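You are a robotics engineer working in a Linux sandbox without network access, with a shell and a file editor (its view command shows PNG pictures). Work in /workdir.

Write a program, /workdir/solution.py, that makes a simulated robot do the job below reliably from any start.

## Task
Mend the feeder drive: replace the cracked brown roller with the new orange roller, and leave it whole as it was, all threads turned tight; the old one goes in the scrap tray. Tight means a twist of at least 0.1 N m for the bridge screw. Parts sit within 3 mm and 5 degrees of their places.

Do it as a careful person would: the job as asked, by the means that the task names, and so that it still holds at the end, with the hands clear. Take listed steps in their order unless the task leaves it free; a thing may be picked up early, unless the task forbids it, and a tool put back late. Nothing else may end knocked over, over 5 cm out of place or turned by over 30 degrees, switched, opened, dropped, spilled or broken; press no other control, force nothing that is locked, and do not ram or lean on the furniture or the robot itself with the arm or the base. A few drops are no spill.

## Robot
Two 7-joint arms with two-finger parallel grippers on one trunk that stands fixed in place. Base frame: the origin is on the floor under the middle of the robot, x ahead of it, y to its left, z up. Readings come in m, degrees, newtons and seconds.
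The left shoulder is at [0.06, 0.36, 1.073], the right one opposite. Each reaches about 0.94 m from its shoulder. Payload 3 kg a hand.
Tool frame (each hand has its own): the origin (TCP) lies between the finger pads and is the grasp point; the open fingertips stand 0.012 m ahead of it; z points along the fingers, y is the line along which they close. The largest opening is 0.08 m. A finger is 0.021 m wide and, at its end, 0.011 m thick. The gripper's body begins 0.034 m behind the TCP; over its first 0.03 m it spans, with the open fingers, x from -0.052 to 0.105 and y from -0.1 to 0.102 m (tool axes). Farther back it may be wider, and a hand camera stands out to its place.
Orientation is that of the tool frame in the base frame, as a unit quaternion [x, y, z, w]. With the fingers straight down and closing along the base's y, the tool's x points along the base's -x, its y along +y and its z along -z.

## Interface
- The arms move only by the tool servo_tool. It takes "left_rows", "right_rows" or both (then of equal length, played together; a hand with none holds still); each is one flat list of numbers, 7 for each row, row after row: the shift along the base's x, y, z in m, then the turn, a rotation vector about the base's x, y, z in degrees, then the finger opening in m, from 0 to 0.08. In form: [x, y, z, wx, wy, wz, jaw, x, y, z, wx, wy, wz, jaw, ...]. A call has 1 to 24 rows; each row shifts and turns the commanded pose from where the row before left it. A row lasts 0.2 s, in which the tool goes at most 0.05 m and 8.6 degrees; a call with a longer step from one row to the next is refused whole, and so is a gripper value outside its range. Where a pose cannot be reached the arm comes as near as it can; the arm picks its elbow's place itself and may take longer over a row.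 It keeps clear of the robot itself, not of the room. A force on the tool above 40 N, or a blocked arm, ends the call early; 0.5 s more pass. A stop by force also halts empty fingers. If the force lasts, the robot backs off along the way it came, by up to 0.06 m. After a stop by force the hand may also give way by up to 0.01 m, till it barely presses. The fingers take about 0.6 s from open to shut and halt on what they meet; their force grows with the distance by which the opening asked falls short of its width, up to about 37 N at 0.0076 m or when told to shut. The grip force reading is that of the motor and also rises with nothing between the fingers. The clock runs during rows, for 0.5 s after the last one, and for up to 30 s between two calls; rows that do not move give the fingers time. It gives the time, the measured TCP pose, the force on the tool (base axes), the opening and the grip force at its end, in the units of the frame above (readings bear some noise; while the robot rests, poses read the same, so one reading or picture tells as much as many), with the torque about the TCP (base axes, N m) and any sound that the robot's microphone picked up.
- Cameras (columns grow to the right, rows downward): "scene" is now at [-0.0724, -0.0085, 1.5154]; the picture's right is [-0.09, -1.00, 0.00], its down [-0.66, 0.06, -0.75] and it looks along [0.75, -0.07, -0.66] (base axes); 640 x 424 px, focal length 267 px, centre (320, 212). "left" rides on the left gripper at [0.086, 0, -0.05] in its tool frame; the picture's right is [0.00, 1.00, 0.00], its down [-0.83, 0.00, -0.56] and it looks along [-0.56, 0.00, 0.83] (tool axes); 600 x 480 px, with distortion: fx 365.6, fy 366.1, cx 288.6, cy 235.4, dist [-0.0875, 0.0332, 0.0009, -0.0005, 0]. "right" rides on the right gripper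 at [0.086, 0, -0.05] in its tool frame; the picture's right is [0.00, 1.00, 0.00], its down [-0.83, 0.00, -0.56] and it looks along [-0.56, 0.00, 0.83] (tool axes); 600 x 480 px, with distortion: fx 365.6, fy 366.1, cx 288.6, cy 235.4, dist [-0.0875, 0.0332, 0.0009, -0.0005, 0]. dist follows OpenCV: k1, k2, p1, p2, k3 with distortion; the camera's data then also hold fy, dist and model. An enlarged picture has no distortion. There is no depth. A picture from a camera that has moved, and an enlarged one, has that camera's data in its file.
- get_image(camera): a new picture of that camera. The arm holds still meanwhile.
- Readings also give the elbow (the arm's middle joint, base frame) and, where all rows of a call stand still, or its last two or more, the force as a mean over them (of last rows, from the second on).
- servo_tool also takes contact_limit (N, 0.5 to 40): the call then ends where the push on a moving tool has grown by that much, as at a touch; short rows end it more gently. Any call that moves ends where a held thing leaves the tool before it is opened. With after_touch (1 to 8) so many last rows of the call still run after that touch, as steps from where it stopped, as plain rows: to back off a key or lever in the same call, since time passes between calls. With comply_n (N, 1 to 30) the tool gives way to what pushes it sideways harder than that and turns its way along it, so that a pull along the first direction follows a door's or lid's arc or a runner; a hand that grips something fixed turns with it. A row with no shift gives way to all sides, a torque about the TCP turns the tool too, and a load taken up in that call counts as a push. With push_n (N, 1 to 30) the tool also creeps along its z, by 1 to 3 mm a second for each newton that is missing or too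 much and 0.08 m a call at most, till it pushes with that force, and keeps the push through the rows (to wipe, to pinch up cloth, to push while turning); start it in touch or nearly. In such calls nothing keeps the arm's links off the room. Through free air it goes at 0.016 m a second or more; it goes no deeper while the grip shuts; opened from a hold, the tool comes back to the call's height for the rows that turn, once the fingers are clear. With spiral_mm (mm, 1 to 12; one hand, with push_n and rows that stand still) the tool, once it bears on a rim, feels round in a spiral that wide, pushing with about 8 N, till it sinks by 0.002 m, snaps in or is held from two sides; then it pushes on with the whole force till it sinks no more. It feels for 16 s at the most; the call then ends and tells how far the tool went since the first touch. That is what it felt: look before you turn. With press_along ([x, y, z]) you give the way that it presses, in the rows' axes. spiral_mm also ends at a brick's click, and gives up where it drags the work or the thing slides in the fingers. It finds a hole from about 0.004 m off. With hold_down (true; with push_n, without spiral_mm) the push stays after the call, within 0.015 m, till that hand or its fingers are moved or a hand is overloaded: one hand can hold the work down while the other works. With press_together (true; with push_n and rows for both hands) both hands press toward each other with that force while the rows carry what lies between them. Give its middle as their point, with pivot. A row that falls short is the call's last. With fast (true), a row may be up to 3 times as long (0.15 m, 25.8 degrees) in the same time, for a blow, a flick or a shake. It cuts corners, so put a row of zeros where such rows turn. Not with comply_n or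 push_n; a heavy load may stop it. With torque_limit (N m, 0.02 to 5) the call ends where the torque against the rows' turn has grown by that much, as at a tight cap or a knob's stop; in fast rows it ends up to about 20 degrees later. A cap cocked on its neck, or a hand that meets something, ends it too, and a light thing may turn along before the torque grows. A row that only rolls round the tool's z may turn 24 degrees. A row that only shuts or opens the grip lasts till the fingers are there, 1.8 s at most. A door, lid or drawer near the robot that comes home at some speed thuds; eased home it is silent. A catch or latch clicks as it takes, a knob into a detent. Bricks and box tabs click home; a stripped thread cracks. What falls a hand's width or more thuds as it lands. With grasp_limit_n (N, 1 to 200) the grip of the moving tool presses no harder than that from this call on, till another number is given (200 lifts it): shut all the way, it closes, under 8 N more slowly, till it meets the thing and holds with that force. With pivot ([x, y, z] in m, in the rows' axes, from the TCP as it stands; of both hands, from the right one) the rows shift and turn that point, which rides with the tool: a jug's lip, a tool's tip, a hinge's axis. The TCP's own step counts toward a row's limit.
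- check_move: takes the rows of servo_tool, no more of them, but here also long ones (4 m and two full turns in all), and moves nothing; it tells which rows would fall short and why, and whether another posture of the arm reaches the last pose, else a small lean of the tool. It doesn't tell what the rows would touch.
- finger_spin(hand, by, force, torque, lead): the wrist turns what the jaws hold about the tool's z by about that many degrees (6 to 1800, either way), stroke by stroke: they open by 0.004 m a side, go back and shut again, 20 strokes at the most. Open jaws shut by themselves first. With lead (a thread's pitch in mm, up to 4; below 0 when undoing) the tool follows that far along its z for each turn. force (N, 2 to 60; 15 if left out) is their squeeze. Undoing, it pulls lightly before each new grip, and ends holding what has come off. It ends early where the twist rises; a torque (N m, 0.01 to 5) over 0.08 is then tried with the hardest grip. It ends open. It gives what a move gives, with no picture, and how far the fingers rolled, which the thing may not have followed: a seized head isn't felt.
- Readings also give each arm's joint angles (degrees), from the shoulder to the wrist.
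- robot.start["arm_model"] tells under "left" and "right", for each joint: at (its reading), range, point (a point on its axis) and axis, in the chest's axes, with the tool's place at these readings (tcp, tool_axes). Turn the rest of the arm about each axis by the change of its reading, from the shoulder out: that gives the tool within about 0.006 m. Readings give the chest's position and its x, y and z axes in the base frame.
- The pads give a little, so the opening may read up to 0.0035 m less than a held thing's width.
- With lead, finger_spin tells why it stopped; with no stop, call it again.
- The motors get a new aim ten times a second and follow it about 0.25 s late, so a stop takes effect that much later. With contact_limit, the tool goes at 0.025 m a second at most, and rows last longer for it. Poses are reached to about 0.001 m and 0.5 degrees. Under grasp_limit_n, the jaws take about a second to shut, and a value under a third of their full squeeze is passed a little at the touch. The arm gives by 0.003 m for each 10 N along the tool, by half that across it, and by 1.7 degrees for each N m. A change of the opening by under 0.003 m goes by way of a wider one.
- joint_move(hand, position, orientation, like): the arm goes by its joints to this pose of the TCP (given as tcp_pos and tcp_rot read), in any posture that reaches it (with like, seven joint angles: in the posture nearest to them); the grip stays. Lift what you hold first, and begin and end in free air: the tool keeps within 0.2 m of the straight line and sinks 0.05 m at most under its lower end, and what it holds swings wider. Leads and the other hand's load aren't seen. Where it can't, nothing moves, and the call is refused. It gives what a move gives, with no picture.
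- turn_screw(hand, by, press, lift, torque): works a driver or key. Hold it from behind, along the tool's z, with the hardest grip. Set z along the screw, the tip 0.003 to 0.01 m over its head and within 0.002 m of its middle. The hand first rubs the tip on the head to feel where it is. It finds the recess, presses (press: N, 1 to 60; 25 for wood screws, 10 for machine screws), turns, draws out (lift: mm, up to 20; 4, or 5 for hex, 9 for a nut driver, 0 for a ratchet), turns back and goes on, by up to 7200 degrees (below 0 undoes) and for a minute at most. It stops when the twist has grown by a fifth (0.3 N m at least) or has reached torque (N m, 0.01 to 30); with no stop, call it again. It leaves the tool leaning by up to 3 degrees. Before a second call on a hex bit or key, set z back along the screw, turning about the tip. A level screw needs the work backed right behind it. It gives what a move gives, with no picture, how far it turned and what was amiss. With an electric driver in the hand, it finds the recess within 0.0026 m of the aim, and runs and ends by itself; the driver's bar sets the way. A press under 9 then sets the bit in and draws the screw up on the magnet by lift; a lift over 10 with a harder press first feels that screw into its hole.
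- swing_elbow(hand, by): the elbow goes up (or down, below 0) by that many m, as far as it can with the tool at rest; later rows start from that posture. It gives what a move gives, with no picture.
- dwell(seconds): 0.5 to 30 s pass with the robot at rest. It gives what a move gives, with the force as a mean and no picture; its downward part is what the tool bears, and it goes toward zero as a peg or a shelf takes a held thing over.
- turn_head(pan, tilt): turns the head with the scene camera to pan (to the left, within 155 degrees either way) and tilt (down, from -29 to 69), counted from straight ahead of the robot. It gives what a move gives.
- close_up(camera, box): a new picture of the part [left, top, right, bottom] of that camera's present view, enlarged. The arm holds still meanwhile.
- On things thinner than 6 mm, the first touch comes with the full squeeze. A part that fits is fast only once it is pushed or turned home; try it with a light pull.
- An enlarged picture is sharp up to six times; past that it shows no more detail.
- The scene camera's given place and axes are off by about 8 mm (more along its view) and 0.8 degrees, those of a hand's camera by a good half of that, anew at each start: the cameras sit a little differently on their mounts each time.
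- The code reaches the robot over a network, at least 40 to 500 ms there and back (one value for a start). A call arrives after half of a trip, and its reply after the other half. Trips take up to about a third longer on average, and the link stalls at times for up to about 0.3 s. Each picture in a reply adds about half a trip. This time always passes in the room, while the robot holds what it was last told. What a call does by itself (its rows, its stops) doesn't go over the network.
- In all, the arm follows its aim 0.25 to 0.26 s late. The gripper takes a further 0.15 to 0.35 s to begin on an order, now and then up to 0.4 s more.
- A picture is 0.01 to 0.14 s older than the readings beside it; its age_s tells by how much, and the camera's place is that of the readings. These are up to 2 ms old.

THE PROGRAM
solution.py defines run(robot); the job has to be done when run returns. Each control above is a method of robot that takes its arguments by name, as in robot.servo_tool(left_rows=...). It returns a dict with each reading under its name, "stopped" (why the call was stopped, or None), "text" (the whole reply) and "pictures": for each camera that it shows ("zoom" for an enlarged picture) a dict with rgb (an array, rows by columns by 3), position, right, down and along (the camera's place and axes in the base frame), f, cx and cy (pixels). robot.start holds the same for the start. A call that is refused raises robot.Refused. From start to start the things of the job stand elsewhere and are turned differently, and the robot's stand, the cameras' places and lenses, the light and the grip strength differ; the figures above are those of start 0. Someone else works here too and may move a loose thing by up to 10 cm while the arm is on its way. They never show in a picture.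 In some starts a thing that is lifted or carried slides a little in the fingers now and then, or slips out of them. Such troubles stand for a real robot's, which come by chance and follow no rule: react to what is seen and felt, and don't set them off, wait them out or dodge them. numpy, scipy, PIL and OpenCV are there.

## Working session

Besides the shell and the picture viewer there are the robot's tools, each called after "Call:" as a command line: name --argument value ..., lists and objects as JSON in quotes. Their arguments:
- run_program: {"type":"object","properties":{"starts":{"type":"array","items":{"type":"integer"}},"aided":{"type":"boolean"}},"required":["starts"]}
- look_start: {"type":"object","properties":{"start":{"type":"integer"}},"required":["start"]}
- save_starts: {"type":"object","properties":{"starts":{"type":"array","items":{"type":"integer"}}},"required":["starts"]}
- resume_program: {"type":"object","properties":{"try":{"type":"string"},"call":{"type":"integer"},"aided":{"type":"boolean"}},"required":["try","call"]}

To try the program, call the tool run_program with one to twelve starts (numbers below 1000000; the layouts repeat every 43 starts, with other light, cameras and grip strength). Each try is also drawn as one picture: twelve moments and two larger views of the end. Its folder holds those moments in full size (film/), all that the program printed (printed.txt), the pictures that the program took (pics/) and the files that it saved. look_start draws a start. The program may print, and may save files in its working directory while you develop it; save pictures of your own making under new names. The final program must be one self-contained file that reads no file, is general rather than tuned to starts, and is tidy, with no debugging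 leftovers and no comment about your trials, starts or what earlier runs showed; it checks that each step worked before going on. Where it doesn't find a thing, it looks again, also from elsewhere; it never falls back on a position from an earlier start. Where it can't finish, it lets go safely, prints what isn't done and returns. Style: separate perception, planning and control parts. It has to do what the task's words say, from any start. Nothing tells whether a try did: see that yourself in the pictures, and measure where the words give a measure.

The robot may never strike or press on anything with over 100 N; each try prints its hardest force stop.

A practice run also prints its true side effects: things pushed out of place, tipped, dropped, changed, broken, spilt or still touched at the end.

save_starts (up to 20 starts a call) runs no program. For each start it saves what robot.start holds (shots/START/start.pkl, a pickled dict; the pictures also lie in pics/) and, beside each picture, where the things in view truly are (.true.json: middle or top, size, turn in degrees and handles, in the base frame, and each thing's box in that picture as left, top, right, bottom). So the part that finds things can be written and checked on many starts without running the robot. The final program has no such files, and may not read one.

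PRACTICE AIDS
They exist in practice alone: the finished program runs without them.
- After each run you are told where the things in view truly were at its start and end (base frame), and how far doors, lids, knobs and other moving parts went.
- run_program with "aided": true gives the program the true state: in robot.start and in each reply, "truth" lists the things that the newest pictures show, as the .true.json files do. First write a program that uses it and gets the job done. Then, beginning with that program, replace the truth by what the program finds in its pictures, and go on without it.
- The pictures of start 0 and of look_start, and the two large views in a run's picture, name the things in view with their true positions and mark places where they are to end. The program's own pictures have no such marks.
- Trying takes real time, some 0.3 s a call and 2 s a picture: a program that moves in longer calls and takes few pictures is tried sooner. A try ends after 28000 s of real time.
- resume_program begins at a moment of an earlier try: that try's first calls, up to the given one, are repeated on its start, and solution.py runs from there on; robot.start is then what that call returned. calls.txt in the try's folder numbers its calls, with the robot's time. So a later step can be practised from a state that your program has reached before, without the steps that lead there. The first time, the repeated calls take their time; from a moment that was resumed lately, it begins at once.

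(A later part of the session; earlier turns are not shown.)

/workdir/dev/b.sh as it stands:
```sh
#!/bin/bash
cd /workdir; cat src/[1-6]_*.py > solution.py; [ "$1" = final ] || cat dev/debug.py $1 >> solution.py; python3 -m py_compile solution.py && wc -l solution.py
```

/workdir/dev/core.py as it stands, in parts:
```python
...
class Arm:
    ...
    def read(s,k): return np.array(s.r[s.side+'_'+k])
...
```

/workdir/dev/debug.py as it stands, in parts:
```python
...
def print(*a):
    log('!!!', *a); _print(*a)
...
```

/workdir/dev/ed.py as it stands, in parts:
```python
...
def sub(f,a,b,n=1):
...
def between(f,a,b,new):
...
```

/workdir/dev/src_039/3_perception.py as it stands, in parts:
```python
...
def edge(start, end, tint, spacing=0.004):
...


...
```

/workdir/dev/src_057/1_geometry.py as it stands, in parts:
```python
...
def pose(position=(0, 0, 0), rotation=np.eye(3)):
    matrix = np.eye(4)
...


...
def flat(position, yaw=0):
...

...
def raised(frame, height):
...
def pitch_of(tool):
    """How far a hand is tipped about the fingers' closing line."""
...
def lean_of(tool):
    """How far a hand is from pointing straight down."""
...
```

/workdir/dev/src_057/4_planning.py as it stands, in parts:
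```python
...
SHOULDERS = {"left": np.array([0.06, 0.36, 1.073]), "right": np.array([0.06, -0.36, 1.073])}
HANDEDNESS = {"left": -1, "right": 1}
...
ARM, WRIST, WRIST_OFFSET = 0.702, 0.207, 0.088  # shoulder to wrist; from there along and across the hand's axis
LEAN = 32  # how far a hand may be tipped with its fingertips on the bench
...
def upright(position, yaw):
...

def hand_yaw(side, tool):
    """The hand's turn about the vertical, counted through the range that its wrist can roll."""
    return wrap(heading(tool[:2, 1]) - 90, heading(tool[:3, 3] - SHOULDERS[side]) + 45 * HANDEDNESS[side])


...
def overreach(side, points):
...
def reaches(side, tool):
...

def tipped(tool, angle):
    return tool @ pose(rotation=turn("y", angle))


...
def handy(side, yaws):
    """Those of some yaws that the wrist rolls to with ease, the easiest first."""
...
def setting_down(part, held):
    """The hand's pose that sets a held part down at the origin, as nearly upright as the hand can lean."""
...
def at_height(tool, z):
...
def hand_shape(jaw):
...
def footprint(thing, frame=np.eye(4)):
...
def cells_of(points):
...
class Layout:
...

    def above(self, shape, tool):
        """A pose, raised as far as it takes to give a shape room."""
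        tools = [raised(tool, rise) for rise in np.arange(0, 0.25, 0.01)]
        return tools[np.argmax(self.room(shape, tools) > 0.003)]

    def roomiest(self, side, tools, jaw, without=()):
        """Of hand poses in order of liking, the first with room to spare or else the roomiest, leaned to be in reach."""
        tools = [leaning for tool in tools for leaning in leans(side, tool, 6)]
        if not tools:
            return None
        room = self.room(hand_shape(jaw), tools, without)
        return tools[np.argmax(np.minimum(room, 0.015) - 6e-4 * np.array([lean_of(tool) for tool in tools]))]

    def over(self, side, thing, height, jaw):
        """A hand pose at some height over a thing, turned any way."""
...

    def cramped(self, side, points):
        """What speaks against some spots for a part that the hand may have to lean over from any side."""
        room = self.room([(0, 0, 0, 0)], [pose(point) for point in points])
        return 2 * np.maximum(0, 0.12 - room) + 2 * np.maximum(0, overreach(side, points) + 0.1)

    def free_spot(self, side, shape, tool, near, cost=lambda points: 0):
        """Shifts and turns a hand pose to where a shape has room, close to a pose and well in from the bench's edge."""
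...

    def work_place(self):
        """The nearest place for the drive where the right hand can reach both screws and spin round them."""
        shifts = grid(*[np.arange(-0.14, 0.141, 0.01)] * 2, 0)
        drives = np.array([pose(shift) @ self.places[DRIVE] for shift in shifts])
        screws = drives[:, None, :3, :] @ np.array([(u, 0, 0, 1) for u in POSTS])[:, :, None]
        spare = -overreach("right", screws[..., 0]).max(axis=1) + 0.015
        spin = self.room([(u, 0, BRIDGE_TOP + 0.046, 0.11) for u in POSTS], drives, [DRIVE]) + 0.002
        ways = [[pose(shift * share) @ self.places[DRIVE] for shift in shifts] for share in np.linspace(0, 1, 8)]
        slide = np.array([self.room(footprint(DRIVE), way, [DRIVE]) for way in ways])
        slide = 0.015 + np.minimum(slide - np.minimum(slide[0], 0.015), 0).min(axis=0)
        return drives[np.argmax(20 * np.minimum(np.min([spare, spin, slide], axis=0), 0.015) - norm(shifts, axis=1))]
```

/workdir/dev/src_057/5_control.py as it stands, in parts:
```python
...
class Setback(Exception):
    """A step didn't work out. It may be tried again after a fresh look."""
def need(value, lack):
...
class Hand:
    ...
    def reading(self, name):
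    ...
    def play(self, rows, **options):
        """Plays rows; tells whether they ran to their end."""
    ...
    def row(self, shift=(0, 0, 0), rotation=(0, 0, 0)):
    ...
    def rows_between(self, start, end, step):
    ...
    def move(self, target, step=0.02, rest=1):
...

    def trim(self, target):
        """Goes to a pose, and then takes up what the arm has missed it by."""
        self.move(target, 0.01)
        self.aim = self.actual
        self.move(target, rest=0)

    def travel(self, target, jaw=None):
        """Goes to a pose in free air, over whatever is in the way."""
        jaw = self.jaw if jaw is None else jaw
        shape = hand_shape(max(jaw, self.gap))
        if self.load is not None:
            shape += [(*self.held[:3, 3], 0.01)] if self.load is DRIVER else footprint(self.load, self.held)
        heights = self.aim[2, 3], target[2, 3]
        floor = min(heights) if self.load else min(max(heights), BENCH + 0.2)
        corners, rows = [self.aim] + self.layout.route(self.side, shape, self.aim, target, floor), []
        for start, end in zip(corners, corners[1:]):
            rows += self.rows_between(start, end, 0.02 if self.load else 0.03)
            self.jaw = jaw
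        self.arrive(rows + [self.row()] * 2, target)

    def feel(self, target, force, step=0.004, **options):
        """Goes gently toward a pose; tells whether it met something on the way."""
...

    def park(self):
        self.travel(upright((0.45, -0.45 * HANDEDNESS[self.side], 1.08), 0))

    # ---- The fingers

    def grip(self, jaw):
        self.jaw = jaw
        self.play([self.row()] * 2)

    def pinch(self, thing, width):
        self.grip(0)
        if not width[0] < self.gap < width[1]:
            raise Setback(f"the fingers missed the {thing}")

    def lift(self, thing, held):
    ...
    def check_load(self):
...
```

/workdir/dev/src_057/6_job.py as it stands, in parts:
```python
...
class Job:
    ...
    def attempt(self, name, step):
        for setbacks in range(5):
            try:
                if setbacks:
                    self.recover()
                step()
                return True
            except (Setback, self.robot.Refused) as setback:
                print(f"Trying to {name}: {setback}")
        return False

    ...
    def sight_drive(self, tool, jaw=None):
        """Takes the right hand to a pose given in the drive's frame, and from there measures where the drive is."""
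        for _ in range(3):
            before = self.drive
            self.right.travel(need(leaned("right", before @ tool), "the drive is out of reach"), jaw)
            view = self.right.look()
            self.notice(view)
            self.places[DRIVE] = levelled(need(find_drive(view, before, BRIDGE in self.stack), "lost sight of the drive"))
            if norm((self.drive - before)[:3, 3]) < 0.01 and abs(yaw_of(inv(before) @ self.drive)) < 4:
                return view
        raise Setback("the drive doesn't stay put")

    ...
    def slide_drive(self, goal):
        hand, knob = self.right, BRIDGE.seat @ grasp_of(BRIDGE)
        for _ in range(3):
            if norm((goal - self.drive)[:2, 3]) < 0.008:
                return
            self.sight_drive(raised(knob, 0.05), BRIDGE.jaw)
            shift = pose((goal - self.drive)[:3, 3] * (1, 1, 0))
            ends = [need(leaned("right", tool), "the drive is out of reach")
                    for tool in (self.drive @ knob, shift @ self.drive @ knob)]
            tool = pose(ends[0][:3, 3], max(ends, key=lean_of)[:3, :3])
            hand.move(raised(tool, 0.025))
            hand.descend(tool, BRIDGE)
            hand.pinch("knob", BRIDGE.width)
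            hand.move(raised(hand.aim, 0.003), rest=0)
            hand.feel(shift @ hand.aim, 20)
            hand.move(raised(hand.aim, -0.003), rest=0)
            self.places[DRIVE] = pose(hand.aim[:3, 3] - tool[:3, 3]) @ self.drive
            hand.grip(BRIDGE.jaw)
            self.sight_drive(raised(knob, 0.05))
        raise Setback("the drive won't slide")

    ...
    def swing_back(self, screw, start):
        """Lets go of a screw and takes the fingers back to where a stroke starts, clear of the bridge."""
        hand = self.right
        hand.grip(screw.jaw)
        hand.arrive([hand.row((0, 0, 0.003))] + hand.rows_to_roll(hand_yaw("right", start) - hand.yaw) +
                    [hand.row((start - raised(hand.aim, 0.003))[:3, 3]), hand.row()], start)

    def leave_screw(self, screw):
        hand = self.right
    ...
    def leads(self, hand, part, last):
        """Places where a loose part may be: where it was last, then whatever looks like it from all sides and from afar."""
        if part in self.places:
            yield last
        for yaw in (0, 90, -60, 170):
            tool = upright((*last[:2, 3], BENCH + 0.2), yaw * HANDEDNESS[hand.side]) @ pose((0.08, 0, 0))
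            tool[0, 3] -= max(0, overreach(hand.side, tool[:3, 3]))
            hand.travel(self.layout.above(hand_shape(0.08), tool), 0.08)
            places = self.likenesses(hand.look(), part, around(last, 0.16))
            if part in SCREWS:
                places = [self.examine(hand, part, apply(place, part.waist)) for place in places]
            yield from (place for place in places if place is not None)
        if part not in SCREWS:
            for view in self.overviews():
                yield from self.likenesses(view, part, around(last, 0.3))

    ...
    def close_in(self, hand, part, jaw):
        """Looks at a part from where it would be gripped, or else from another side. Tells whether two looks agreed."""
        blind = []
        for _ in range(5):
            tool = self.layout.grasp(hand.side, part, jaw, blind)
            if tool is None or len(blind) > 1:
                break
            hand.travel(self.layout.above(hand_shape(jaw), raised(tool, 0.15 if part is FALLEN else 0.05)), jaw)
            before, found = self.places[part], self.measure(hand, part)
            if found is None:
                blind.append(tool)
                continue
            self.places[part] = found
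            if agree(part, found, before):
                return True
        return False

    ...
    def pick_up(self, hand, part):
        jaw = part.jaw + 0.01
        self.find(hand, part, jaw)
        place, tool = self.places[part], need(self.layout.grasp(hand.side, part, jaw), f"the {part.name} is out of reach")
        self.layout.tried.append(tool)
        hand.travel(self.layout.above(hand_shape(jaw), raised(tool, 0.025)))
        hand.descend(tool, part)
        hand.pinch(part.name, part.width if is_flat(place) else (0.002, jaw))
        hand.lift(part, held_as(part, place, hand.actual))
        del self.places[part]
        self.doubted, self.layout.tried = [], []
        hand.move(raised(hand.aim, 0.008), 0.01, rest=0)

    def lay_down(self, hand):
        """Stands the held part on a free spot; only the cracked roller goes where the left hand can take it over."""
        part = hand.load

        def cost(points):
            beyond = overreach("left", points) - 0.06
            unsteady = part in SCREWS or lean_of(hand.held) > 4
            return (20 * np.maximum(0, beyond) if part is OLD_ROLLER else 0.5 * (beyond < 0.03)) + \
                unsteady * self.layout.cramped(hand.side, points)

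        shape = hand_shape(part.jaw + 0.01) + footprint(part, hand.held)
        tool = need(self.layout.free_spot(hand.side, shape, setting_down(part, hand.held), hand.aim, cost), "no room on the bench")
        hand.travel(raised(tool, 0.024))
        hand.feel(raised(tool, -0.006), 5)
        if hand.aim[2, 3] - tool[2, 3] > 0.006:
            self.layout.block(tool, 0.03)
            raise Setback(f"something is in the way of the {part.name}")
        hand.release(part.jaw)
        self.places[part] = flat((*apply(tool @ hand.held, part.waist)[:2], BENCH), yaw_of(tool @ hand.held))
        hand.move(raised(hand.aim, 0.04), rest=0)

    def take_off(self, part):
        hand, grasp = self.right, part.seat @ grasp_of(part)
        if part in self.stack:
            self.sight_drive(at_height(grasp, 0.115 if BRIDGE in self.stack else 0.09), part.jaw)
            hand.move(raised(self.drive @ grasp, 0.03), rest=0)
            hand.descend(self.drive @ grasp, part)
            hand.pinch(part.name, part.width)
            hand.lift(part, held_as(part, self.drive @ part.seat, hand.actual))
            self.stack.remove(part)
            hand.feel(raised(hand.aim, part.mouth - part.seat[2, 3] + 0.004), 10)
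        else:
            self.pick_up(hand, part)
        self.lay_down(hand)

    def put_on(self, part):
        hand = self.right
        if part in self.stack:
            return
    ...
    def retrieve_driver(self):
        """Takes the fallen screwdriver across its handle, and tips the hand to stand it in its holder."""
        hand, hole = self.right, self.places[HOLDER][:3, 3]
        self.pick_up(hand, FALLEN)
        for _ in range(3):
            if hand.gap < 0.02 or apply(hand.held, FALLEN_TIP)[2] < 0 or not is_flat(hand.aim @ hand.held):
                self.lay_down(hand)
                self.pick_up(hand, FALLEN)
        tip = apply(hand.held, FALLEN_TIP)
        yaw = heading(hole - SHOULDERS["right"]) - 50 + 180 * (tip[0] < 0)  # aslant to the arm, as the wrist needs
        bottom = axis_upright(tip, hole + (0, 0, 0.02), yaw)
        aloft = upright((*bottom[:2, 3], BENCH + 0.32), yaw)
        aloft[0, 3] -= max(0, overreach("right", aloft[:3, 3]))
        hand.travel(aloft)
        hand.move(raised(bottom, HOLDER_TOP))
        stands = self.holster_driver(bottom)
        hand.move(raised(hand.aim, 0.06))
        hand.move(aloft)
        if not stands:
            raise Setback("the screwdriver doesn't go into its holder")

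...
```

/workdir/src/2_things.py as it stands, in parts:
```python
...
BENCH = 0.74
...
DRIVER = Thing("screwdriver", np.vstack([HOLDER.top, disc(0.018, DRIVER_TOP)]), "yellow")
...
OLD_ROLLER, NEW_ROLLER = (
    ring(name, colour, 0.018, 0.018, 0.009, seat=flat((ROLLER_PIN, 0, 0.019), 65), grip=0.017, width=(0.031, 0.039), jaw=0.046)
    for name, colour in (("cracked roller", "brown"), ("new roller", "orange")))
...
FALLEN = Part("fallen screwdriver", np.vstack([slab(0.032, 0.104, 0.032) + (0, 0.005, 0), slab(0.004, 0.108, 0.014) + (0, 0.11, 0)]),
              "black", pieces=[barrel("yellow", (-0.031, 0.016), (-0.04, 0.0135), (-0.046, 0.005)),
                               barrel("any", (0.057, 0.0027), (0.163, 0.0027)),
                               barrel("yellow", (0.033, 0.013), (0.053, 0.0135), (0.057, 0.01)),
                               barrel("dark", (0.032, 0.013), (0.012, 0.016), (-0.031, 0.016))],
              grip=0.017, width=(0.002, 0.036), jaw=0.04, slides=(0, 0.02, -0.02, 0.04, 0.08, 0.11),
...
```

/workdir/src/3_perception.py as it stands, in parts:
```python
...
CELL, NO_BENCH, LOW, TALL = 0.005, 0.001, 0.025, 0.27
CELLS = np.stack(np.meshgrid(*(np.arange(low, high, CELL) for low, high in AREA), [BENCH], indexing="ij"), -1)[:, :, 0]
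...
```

```bash
cd /workdir; cat > /tmp/p.py <<'EOF'
exec(open('/workdir/dev/ed.py').read())
# slide
sub(J,"""        for _ in range(3):
            if norm((goal - self.drive)[:2, 3]) < 0.008:""","""        for _ in range(6):
            if norm((goal - self.drive)[:2, 3]) < 0.008:""")
sub(J,"hand.feel(shift @ hand.aim, 20)","hand.feel(shift @ hand.aim, 25)")
sub(J,"for setbacks in range(5):","for setbacks in range(7):")
# settle
sub(C,'''    def trim(self, target):
        """Goes to a pose, and then takes up what the arm has missed it by."""
        self.move(target, 0.01)
        self.aim = self.actual
        self.move(target, rest=0)
''','''    def settle(self, target):
        """Takes up what the arm has missed a pose by."""
        self.aim = self.actual
        self.move(target, rest=0)

    def trim(self, target):
        self.move(target, 0.01)
        self.settle(target)
''')
sub(J,"""[hand.row((start - raised(hand.aim, 0.003))[:3, 3]), hand.row()], start)
""","""[hand.row((start - raised(hand.aim, 0.003))[:3, 3]), hand.row()], start)
        hand.settle(start)
""")
# unwind
sub(C,'''        jaw = self.jaw if jaw is None else jaw
        shape =''','''        if abs(self.reading("joint angles")[2]) > 60 and self.load is not DRIVER:
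            self.unwind()
        jaw = self.jaw if jaw is None else jaw
        shape =''')
sub(C,'''    def park(self):
        self.travel(upright((0.45, -0.45 * HANDEDNESS[self.side], 1.08), 0))
''','''    def park(self):
        self.travel(parked(self.side))

    def unwind(self):
        """Brings an elbow that has strayed to one side back over the shoulder, with the hand well above the bench."""
        self.play(self.rows_between(self.aim, at_height(self.aim, BENCH + 0.38), 0.02))
        if self.height > 0.33:
            tool = parked(self.side)
            self.reply = self.robot.joint_move(
                hand=self.side, position=tool[:3, 3].tolist(), orientation=Rotation.from_matrix(tool[:3, :3]).as_quat().tolist(),
                like=list(self.robot.start[f"{self.side}_joint angles"]))
            self.aim = self.measured
            self.check_load()
''')
sub(P,'''def hand_yaw(side, tool):''','''def parked(side):
    return upright((0.45, -0.45 * HANDEDNESS[side], 1.08), 0)


def hand_yaw(side, tool):''')
# free spot with several pitches
between(P,"    def cramped(self","    def work_place",'''    def free_spot(self, side, shape, tool, near, tips=(0,), cost=lambda points: 0):
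        """Shifts and turns a hand pose to where a shape has room, close to a pose and well in from the bench's edge.

        There is room as well for the hand tipped by each of some angles.
        """
        points = CELLS[::3, ::3].reshape(-1, 3) * (1, 1, 0)
        points = points[overreach(side, points) < 0]
        yaws = handy(side, hand_yaw(side, near) + np.arange(-180, 180, 30))
        tools = np.array([flat(point, yaw) @ tool for yaw in yaws for point in points])
        points = tools[:, :3, 3]
        room = np.min([self.room(shape, tipped(tools, tip)) for tip in tips], axis=0)
        fits = (room > 0.004) & np.all([[reaches(side, tool) for tool in tipped(tools, tip)] for tip in tips], axis=0)
        inland = distance_transform_edt(self.clutter != NO_BENCH, sampling=CELL)[cells_of(points)]
        detour = norm(points[:, :2] - near[:2, 3], axis=1)
        detour += 5e-4 * np.abs(np.repeat(yaws, len(tools) // len(yaws)) - hand_yaw(side, near))
        stretch = np.maximum(0, overreach(side, points) + WRIST * abs(tool[2, 0]))
        scores = 12 * np.minimum(room, 0.03) + 3 * np.minimum(inland, 0.1) - detour - 3 * stretch - cost(points)
        return tools[fits][np.argmax(scores[fits])] if fits.any() else None

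''')
between(J,"    def lay_down(self","        hand.travel(raised(tool, 0.024))",'''    def lay_down(self, hand):
        """Stands the held part on a free spot; only the cracked roller goes where the left hand can take it over.

        One that will topple is put where the hand can lean the other way to take it again.
        """
        part, tool = hand.load, setting_down(hand.load, hand.held)

        def cost(points):
            beyond = overreach("left", points) - 0.06
            return 20 * np.maximum(0, beyond) if part is OLD_ROLLER else 0.5 * (beyond < 0.03)

        shape = hand_shape(part.jaw + 0.01) + footprint(part, hand.held)
        tips = -pitch_of(tool) * np.arange(3 if lean_of(hand.held) > LEAN + part.steady else 2)
        tool = need(self.layout.free_spot(hand.side, shape, tool, hand.aim, set(tips), cost), "no room on the bench")
''')
sub(J,'''        self.pick_up(hand, part)
        for _ in range(4):
            if lean_of(hand.held) > 4:
                self.lay_down(hand)
                self.pick_up(hand, part)
''','''        self.pick_up_upright(hand, part)
''')
sub(J,'''    def lay_down(self, hand):''','''    def pick_up_upright(self, hand, part):
        """Picks up a part, after standing it up if it has toppled."""
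        for _ in range(5):
            self.pick_up(hand, part)
            if lean_of(hand.held) < 4:
                return
            self.lay_down(hand)
        raise Setback(f"the {part.name} won't stand up")

    def lay_down(self, hand):''')
sub(J,'''            tool[0, 3] -= max(0, overreach(hand.side, tool[:3, 3]))
            hand.travel(self.layout.above(hand_shape(0.08), tool), 0.08)
''','''            tool[0, 3] -= max(0, overreach(hand.side, tool[:3, 3]))
            hand.travel(self.layout.above(hand.side, 0.08, tool), 0.08)
''')
sub(J,"hand.travel(self.layout.above(hand_shape(jaw), raised(tool, 0.15 if part is FALLEN else 0.05)), jaw)","hand.travel(self.layout.above(hand.side, jaw, raised(tool, 0.15 if part is FALLEN else 0.05)), jaw)")
sub(J,"hand.travel(self.layout.above(hand_shape(jaw), raised(tool, 0.025)))","hand.travel(self.layout.above(hand.side, jaw, raised(tool, 0.025)))")
between(P,"    def above(self","    def roomiest",'''    def above(self, side, jaw, tool):
        """A pose, raised as far as it takes to give the hand room, and drawn in as far as it takes to reach it."""
        tools = [within_reach(side, raised(tool, rise)) for rise in np.arange(0, 0.25, 0.01)]
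        return tools[np.argmax(self.room(hand_shape(jaw), tools) > 0.003)]

''')
sub(P,'''def tipped(tool, angle):''','''def within_reach(side, tool):
    inward = SHOULDERS[side] - tool[:3, 3]
    return next(drawn for drawn in (pose(inward * share * (1, 1, 0)) @ tool for share in np.linspace(0, 1, 200)) if reaches(side, drawn))


def tipped(tool, angle):''')
sub(J,'''            tool[0, 3] -= max(0, overreach(hand.side, tool[:3, 3]))
            hand.travel(self.layout.above''','''            hand.travel(self.layout.above''')
sub(J,'''        aloft = upright((*bottom[:2, 3], BENCH + 0.32), yaw)
        aloft[0, 3] -= max(0, overreach("right", aloft[:3, 3]))
''','''        aloft = within_reach("right", upright((*bottom[:2, 3], BENCH + 0.32), yaw))
''')
EOF
python3 /tmp/p.py; grep -n "def pitch_of" -A4 src/1_geometry.py; grep -n "def lean_of" -A4 src/1_geometry.py; grep -n "free_spot" src/*.py; python3 - <<'EOF'
exec(open('/workdir/dev/lib.py').read())
for p in (-32,20):
    t=tipped(upright((0,0,0),30),p); print(p,pitch_of(t),pitch_of(tipped(t,-pitch_of(t))))
for z in (.75,.9,1.06,1.2):
    t=within_reach('right',upright((1.0,-.3,z),0)); print(z,t[:3,3],overreach('right',t[:3,3]))
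EOF
```

```text
60:def pitch_of(tool):
61-    """How far a hand is tipped about the fingers' closing line."""
62-    return np.degrees(np.arctan2(tool[2, 0], -tool[2, 2]))
63-
64-
65:def lean_of(tool):
66-    """How far a hand is from pointing straight down."""
67-    return 180 - tilt_of(tool)
68-
69-
src/4_planning.py:247:    def free_spot(self, side, shape, tool, near, tips=(0,), cost=lambda points: 0):
src/6_job.py:378:        tool = need(self.layout.free_spot(hand.side, shape, tool, hand.aim, set(tips), cost), "no room on the bench")
src/6_job.py:478:        tool = need(self.layout.free_spot("right", bare, upright((0, 0, BENCH + length), 0), hand.aim), "no room on the bench")
-32 -31.999999999999993 -6.308469686449456e-15
20 19.999999999999996 7.64774805987667e-17
0.75 [ 0.8347 -0.3106  0.75  ] 0.016249865989115597
0.9 [ 0.8441 -0.3099  0.9   ] 0.025716327769470748
1.06 [ 0.8205 -0.3115  1.06  ] 0.0020501733185829263
1.2 [ 0.7638 -0.3151  1.2   ] -0.054748597363547424
```

```bash
cd /workdir; cat > /tmp/x.py <<'EOF'
SEED=1
PLAN=lambda u:{'screw':[u(.02,.15),0,0,0,0,0,0]}
def KEEP(self,S): return S[:3]+[S[11]]
EOF
cat dev/e2.py /tmp/x.py > /tmp/e.py; dev/b.sh /tmp/e.py
```

```text
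1869 solution.py
```

Call:
run_program --starts '[1,2,3,4,5,6,8,9]' --aided true

```text
start 1: the program ran to its end; ended at 432 s after 219 calls; force stops 0; side effects: none; picture: runs/059_start1/film.png
truly, at the start (base frame, m): feeder drive base middle [0.73, -0.023, 0.767], turned -139.0 degrees; tape sprocket middle [0.747, -0.008, 0.772], turned -139.0 degrees; new orange roller middle [0.701, -0.25, 0.749], turned -16.0 degrees; brass spacer middle [0.713, -0.038, 0.781], turned -139.0 degrees; steel bridge middle [0.73, -0.023, 0.797], turned -139.0 degrees; bridge screw middle [0.782, 0.023, 0.789], turned -139.0 degrees; bridge screw middle [0.677, -0.069, 0.789], turned -139.0 degrees; cracked brown roller middle [0.713, -0.038, 0.768], turned -139.0 degrees; scrap top [0.85, 0.3, 0.744], turned -90.0 degrees; cross screwdriver middle [0.832, -0.255, 0.846], turned -107.0 degrees; scrap tray middle [0.85, 0.3, 0.755], turned -90.0 degrees
truly, at the end (base frame, m): feeder drive base middle [0.704, -0.1, 0.767], turned -140.0 degrees; tape sprocket middle [0.72, -0.086, 0.772], turned -140.0 degrees; new orange roller middle [0.701, -0.25, 0.749], turned -16.0 degrees; brass spacer middle [0.687, -0.114, 0.781], turned -140.0 degrees; steel bridge middle [0.704, -0.1, 0.797], turned -140.0 degrees; bridge screw middle [0.757, -0.054, 0.789], turned -140.0 degrees; bridge screw middle [0.65, -0.145, 0.789], turned 130.0 degrees; cracked brown roller middle [0.687, -0.114, 0.768], turned -140.0 degrees; scrap top [0.85, 0.3, 0.744], turned -90.0 degrees
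dropped screw 77
Trying to take out the first screw: the screw slipped (emulated)
Trying to take out the first screw: can't find the screw
The feeder drive is mended.

start 2: the program ran to its end; ended at 569 s after 307 calls; force stops 0; side effects: none; picture: runs/059_start2/film.png
truly, at the start (base frame, m): feeder drive base middle [0.716, 0.037, 0.767], turned -83.0 degrees; tape sprocket middle [0.713, 0.059, 0.772], turned -83.0 degrees; new orange roller middle [0.629, -0.269, 0.749], turned 97.0 degrees; brass spacer middle [0.719, 0.014, 0.781], turned -83.0 degrees; steel bridge middle [0.716, 0.037, 0.797], turned -83.0 degrees; bridge screw middle [0.707, 0.106, 0.789], turned -83.0 degrees; bridge screw middle [0.725, -0.033, 0.789], turned -83.0 degrees; cracked brown roller middle [0.719, 0.014, 0.768], turned -83.0 degrees; scrap top [0.8, 0.25, 0.744], turned -90.0 degrees; cross screwdriver middle [0.782, -0.306, 0.846], turned -107.0 degrees; scrap tray middle [0.8, 0.25, 0.755], turned -90.0 degrees
truly, at the end (base frame, m): feeder drive base middle [0.676, 0.026, 0.767], turned -85.0 degrees; tape sprocket middle [0.674, 0.048, 0.772], turned -84.0 degrees; new orange roller middle [0.629, -0.269, 0.749], turned 97.0 degrees; brass spacer middle [0.678, 0.004, 0.781], turned -85.0 degrees; steel bridge middle [0.676, 0.026, 0.797], turned -85.0 degrees; bridge screw middle [0.669, 0.095, 0.789], turned -84.0 degrees; bridge screw middle [0.683, -0.044, 0.789], turned -63.0 degrees; cracked brown roller middle [0.678, 0.004, 0.768], turned -85.0 degrees; scrap top [0.8, 0.25, 0.744], turned -90.0 degrees; cross screwdriver middle [0.782, -0.306, 0.846], turned -107.0 degrees
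dropped screw 77
Trying to take out the first screw: the screw slipped (emulated)
Trying to take out the first screw: can't find the screw
Trying to take out the first screw: can't find the screw
Trying to take out the first screw: can't find the screw
The feeder drive is mended.

start 3: the program ran to its end; ended at 1019 s after 425 calls; force stops 0; side effects: none; picture: runs/059_start3/film.png
truly, at the start (base frame, m): feeder drive base middle [0.696, 0.046, 0.767], turned -40.0 degrees; tape sprocket middle [0.679, 0.06, 0.772], turned -40.0 degrees; new orange roller middle [0.733, -0.215, 0.749], turned 180.0 degrees; brass spacer middle [0.713, 0.031, 0.781], turned -40.0 degrees; steel bridge middle [0.696, 0.046, 0.797], turned -40.0 degrees; bridge screw middle [0.643, 0.091, 0.789], turned -40.0 degrees; bridge screw middle [0.749, 0.0, 0.789], turned -40.0 degrees; cracked brown roller middle [0.713, 0.031, 0.768], turned -40.0 degrees; scrap top [0.8, 0.25, 0.744], turned -90.0 degrees; cross screwdriver middle [0.782, -0.306, 0.846], turned -107.0 degrees; scrap tray middle [0.8, 0.25, 0.755], turned -90.0 degrees
truly, at the end (base frame, m): feeder drive base middle [0.678, 0.035, 0.767], turned -41.0 degrees; tape sprocket middle [0.661, 0.049, 0.772], turned -41.0 degrees; new orange roller middle [0.733, -0.215, 0.749], turned 180.0 degrees; brass spacer middle [0.694, 0.02, 0.781], turned -41.0 degrees; steel bridge middle [0.678, 0.035, 0.797], turned -41.0 degrees; bridge screw middle [0.625, 0.081, 0.789], turned -41.0 degrees; bridge screw middle [0.737, -0.034, 0.763], turned -22.0 degrees; cracked brown roller middle [0.694, 0.02, 0.768], turned -41.0 degrees; scrap top [0.8, 0.25, 0.744], turned -90.0 degrees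; cross screwdriver middle [0.782, -0.306, 0.846], turned -107.0 degrees
dropped screw 77
Trying to take out the first screw: the screw slipped (emulated)
Trying to take out the first screw: can't find the screw
Trying to take out the first screw: can't find the screw
Trying to take out the first screw: can't find the screw
Trying to take out the first screw: can't find the screw
Trying to take out the first screw: can't find the screw
Trying to take out the first screw: can't find the screw
Not done: take out the first screw; put in the first screw

start 4: the program ran to its end; ended at 330 s after 160 calls; force stops 0; side effects: none; picture: runs/059_start4/film.png
truly, at the start (base frame, m): feeder drive base middle [0.665, -0.046, 0.767], turned -86.0 degrees; tape sprocket middle [0.664, -0.024, 0.772], turned -86.0 degrees; new orange roller middle [0.674, -0.397, 0.749], turned 113.0 degrees; steel bridge middle [0.665, -0.046, 0.797], turned -86.0 degrees; bridge screw middle [0.66, 0.024, 0.789], turned -86.0 degrees; bridge screw middle [0.671, -0.116, 0.789], turned -86.0 degrees; cracked brown roller middle [0.667, -0.069, 0.768], turned -86.0 degrees; scrap top [0.8, 0.15, 0.744], turned -90.0 degrees; cross screwdriver middle [0.782, -0.406, 0.846], turned -107.0 degrees; scrap tray middle [0.8, 0.15, 0.755], turned -90.0 degrees; leaflet middle [0.977, -0.227, 0.873], turned -91.0 degrees
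truly, at the end (base frame, m): feeder drive base middle [0.664, -0.046, 0.767], turned -87.0 degrees; tape sprocket middle [0.663, -0.024, 0.772], turned -87.0 degrees; new orange roller middle [0.674, -0.397, 0.749], turned 113.0 degrees; brass spacer middle [0.665, -0.069, 0.781], turned -87.0 degrees; steel bridge middle [0.664, -0.046, 0.797], turned -87.0 degrees; bridge screw middle [0.66, 0.024, 0.789], turned -87.0 degrees; bridge screw middle [0.668, -0.116, 0.789], turned -169.0 degrees; cracked brown roller middle [0.665, -0.069, 0.768], turned -87.0 degrees; scrap top [0.8, 0.15, 0.744], turned -90.0 degrees; cross screwdriver middle [0.782, -0.406, 0.846], turned -107.0 degrees
dropped screw 71
Trying to take out the first screw: the screw slipped (emulated)
The feeder drive is mended.

start 5: the program ran to its end; ended at 339 s after 173 calls; force stops 0; side effects: none; picture: runs/059_start5/film.png
truly, at the start (base frame, m): feeder drive base middle [0.647, 0.029, 0.767], turned -78.0 degrees; tape sprocket middle [0.642, 0.051, 0.772], turned -78.0 degrees; new orange roller middle [0.718, -0.181, 0.749], turned -25.0 degrees; brass spacer middle [0.651, 0.007, 0.781], turned -78.0 degrees; steel bridge middle [0.647, 0.029, 0.797], turned -78.0 degrees; bridge screw middle [0.632, 0.097, 0.789], turned -78.0 degrees; bridge screw middle [0.661, -0.04, 0.789], turned -78.0 degrees; cracked brown roller middle [0.651, 0.007, 0.768], turned -78.0 degrees; scrap top [0.8, 0.25, 0.744], turned -90.0 degrees; scrap tray middle [0.8, 0.25, 0.755], turned -90.0 degrees; cross screwdriver middle [0.782, -0.306, 0.846], turned -107.0 degrees
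truly, at the end (base frame, m): feeder drive base middle [0.646, 0.03, 0.767], turned -78.0 degrees; tape sprocket middle [0.641, 0.052, 0.772], turned -78.0 degrees; new orange roller middle [0.718, -0.181, 0.749], turned -25.0 degrees; steel bridge middle [0.646, 0.03, 0.797], turned -78.0 degrees; bridge screw middle [0.632, 0.099, 0.789], turned -78.0 degrees; bridge screw middle [0.66, -0.038, 0.789], turned -149.0 degrees; cracked brown roller middle [0.65, 0.008, 0.768], turned -78.0 degrees; scrap top [0.8, 0.25, 0.744], turned -90.0 degrees; cross screwdriver middle [0.782, -0.306, 0.846], turned -107.0 degrees
dropped screw 66
Trying to take out the first screw: the screw slipped (emulated)
The feeder drive is mended.

start 6: the program ran to its end; ended at 798 s after 317 calls; force stops 1, the hardest at 40 N; side effects: none; picture: runs/059_start6/film.png
truly, at the start (base frame, m): feeder drive base middle [0.735, -0.167, 0.767], turned -45.0 degrees; tape sprocket middle [0.719, -0.151, 0.772], turned -45.0 degrees; new orange roller middle [0.646, -0.349, 0.749], turned 78.0 degrees; brass spacer middle [0.751, -0.183, 0.781], turned -45.0 degrees; steel bridge middle [0.735, -0.167, 0.797], turned -45.0 degrees; bridge screw middle [0.685, -0.118, 0.789], turned -45.0 degrees; bridge screw middle [0.785, -0.216, 0.789], turned -45.0 degrees; cracked brown roller middle [0.751, -0.183, 0.768], turned -45.0 degrees; scrap top [0.85, 0.2, 0.744], turned -90.0 degrees; cross screwdriver middle [0.832, -0.356, 0.846], turned -107.0 degrees; scrap tray middle [0.85, 0.2, 0.755], turned -90.0 degrees
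truly, at the end (base frame, m): feeder drive base middle [0.736, -0.167, 0.767], turned -44.0 degrees; tape sprocket middle [0.719, -0.151, 0.772], turned -45.0 degrees; new orange roller middle [0.646, -0.349, 0.749], turned 78.0 degrees; brass spacer middle [0.752, -0.182, 0.781], turned -45.0 degrees; steel bridge middle [0.736, -0.167, 0.797], turned -44.0 degrees; bridge screw middle [0.686, -0.118, 0.789], turned -44.0 degrees; bridge screw middle [0.77, -0.229, 0.763], turned 146.0 degrees; cracked brown roller middle [0.752, -0.182, 0.768], turned -45.0 degrees; scrap top [0.85, 0.2, 0.744], turned -90.0 degrees
Trying to take out the first screw: the right hand was stopped on its way
dropped screw 76
Trying to take out the first screw: the screw slipped (emulated)
Trying to take out the first screw: can't find the screw
Trying to take out the first screw: can't find the screw
Trying to take out the first screw: can't find the screw
Trying to take out the first screw: can't find the screw
Trying to take out the first screw: can't find the screw
Not done: take out the first screw; put in the first screw

start 8: the program ran to its end; ended at 365 s after 180 calls; force stops 0; side effects: none; picture: runs/059_start8/film.png
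truly, at the start (base frame, m): feeder drive base middle [0.768, 0.011, 0.767], turned -93.0 degrees; tape sprocket middle [0.769, 0.034, 0.772], turned -93.0 degrees; new orange roller middle [0.687, -0.245, 0.749], turned -51.0 degrees; brass spacer middle [0.767, -0.011, 0.781], turned -93.0 degrees; steel bridge middle [0.768, 0.011, 0.797], turned -93.0 degrees; bridge screw middle [0.772, 0.081, 0.789], turned -93.0 degrees; bridge screw middle [0.764, -0.059, 0.789], turned -93.0 degrees; cracked brown roller middle [0.767, -0.011, 0.768], turned -93.0 degrees; scrap top [0.85, 0.3, 0.744], turned -90.0 degrees; cross screwdriver middle [0.832, -0.255, 0.846], turned -107.0 degrees; scrap tray middle [0.85, 0.3, 0.755], turned -90.0 degrees
truly, at the end (base frame, m): feeder drive base middle [0.696, -0.029, 0.767], turned -94.0 degrees; tape sprocket middle [0.697, -0.006, 0.772], turned -94.0 degrees; new orange roller middle [0.687, -0.245, 0.749], turned -51.0 degrees; brass spacer middle [0.695, -0.051, 0.781], turned -94.0 degrees; steel bridge middle [0.696, -0.029, 0.797], turned -94.0 degrees; bridge screw middle [0.701, 0.041, 0.789], turned -94.0 degrees; bridge screw middle [0.691, -0.098, 0.789], turned 92.0 degrees; cracked brown roller middle [0.695, -0.051, 0.768], turned -94.0 degrees; scrap top [0.85, 0.3, 0.744], turned -90.0 degrees
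dropped screw 84
Trying to take out the first screw: the screw slipped (emulated)
The feeder drive is mended.

start 9: the program ran to its end; ended at 383 s after 206 calls; force stops 0; side effects: none; picture: runs/059_start9/film.png
truly, at the start (base frame, m): feeder drive base middle [0.726, -0.065, 0.767], turned -87.0 degrees; tape sprocket middle [0.725, -0.043, 0.772], turned -87.0 degrees; new orange roller middle [0.656, -0.273, 0.749], turned 142.0 degrees; brass spacer middle [0.727, -0.088, 0.781], turned -87.0 degrees; steel bridge middle [0.726, -0.065, 0.797], turned -87.0 degrees; bridge screw middle [0.722, 0.005, 0.789], turned -87.0 degrees; bridge screw middle [0.73, -0.135, 0.789], turned -87.0 degrees; cracked brown roller middle [0.727, -0.088, 0.768], turned -87.0 degrees; scrap top [0.85, 0.2, 0.744], turned -90.0 degrees; cross screwdriver middle [0.832, -0.355, 0.846], turned -107.0 degrees; scrap tray middle [0.85, 0.2, 0.755], turned -90.0 degrees
truly, at the end (base frame, m): feeder drive base middle [0.726, -0.066, 0.767], turned -87.0 degrees; tape sprocket middle [0.725, -0.044, 0.772], turned -87.0 degrees; new orange roller middle [0.656, -0.273, 0.749], turned 142.0 degrees; brass spacer middle [0.727, -0.088, 0.781], turned -87.0 degrees; steel bridge middle [0.726, -0.066, 0.797], turned -87.0 degrees; bridge screw middle [0.722, 0.004, 0.789], turned -87.0 degrees; bridge screw middle [0.729, -0.136, 0.789], turned 164.0 degrees; cracked brown roller middle [0.727, -0.088, 0.768], turned -87.0 degrees; scrap top [0.85, 0.2, 0.744], turned -90.0 degrees
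dropped screw 72
Trying to take out the first screw: the screw slipped (emulated)
Trying to take out the first screw: something is in the way of the screw
Trying to put in the first screw: the fingers missed the screw
The feeder drive is mended.
```

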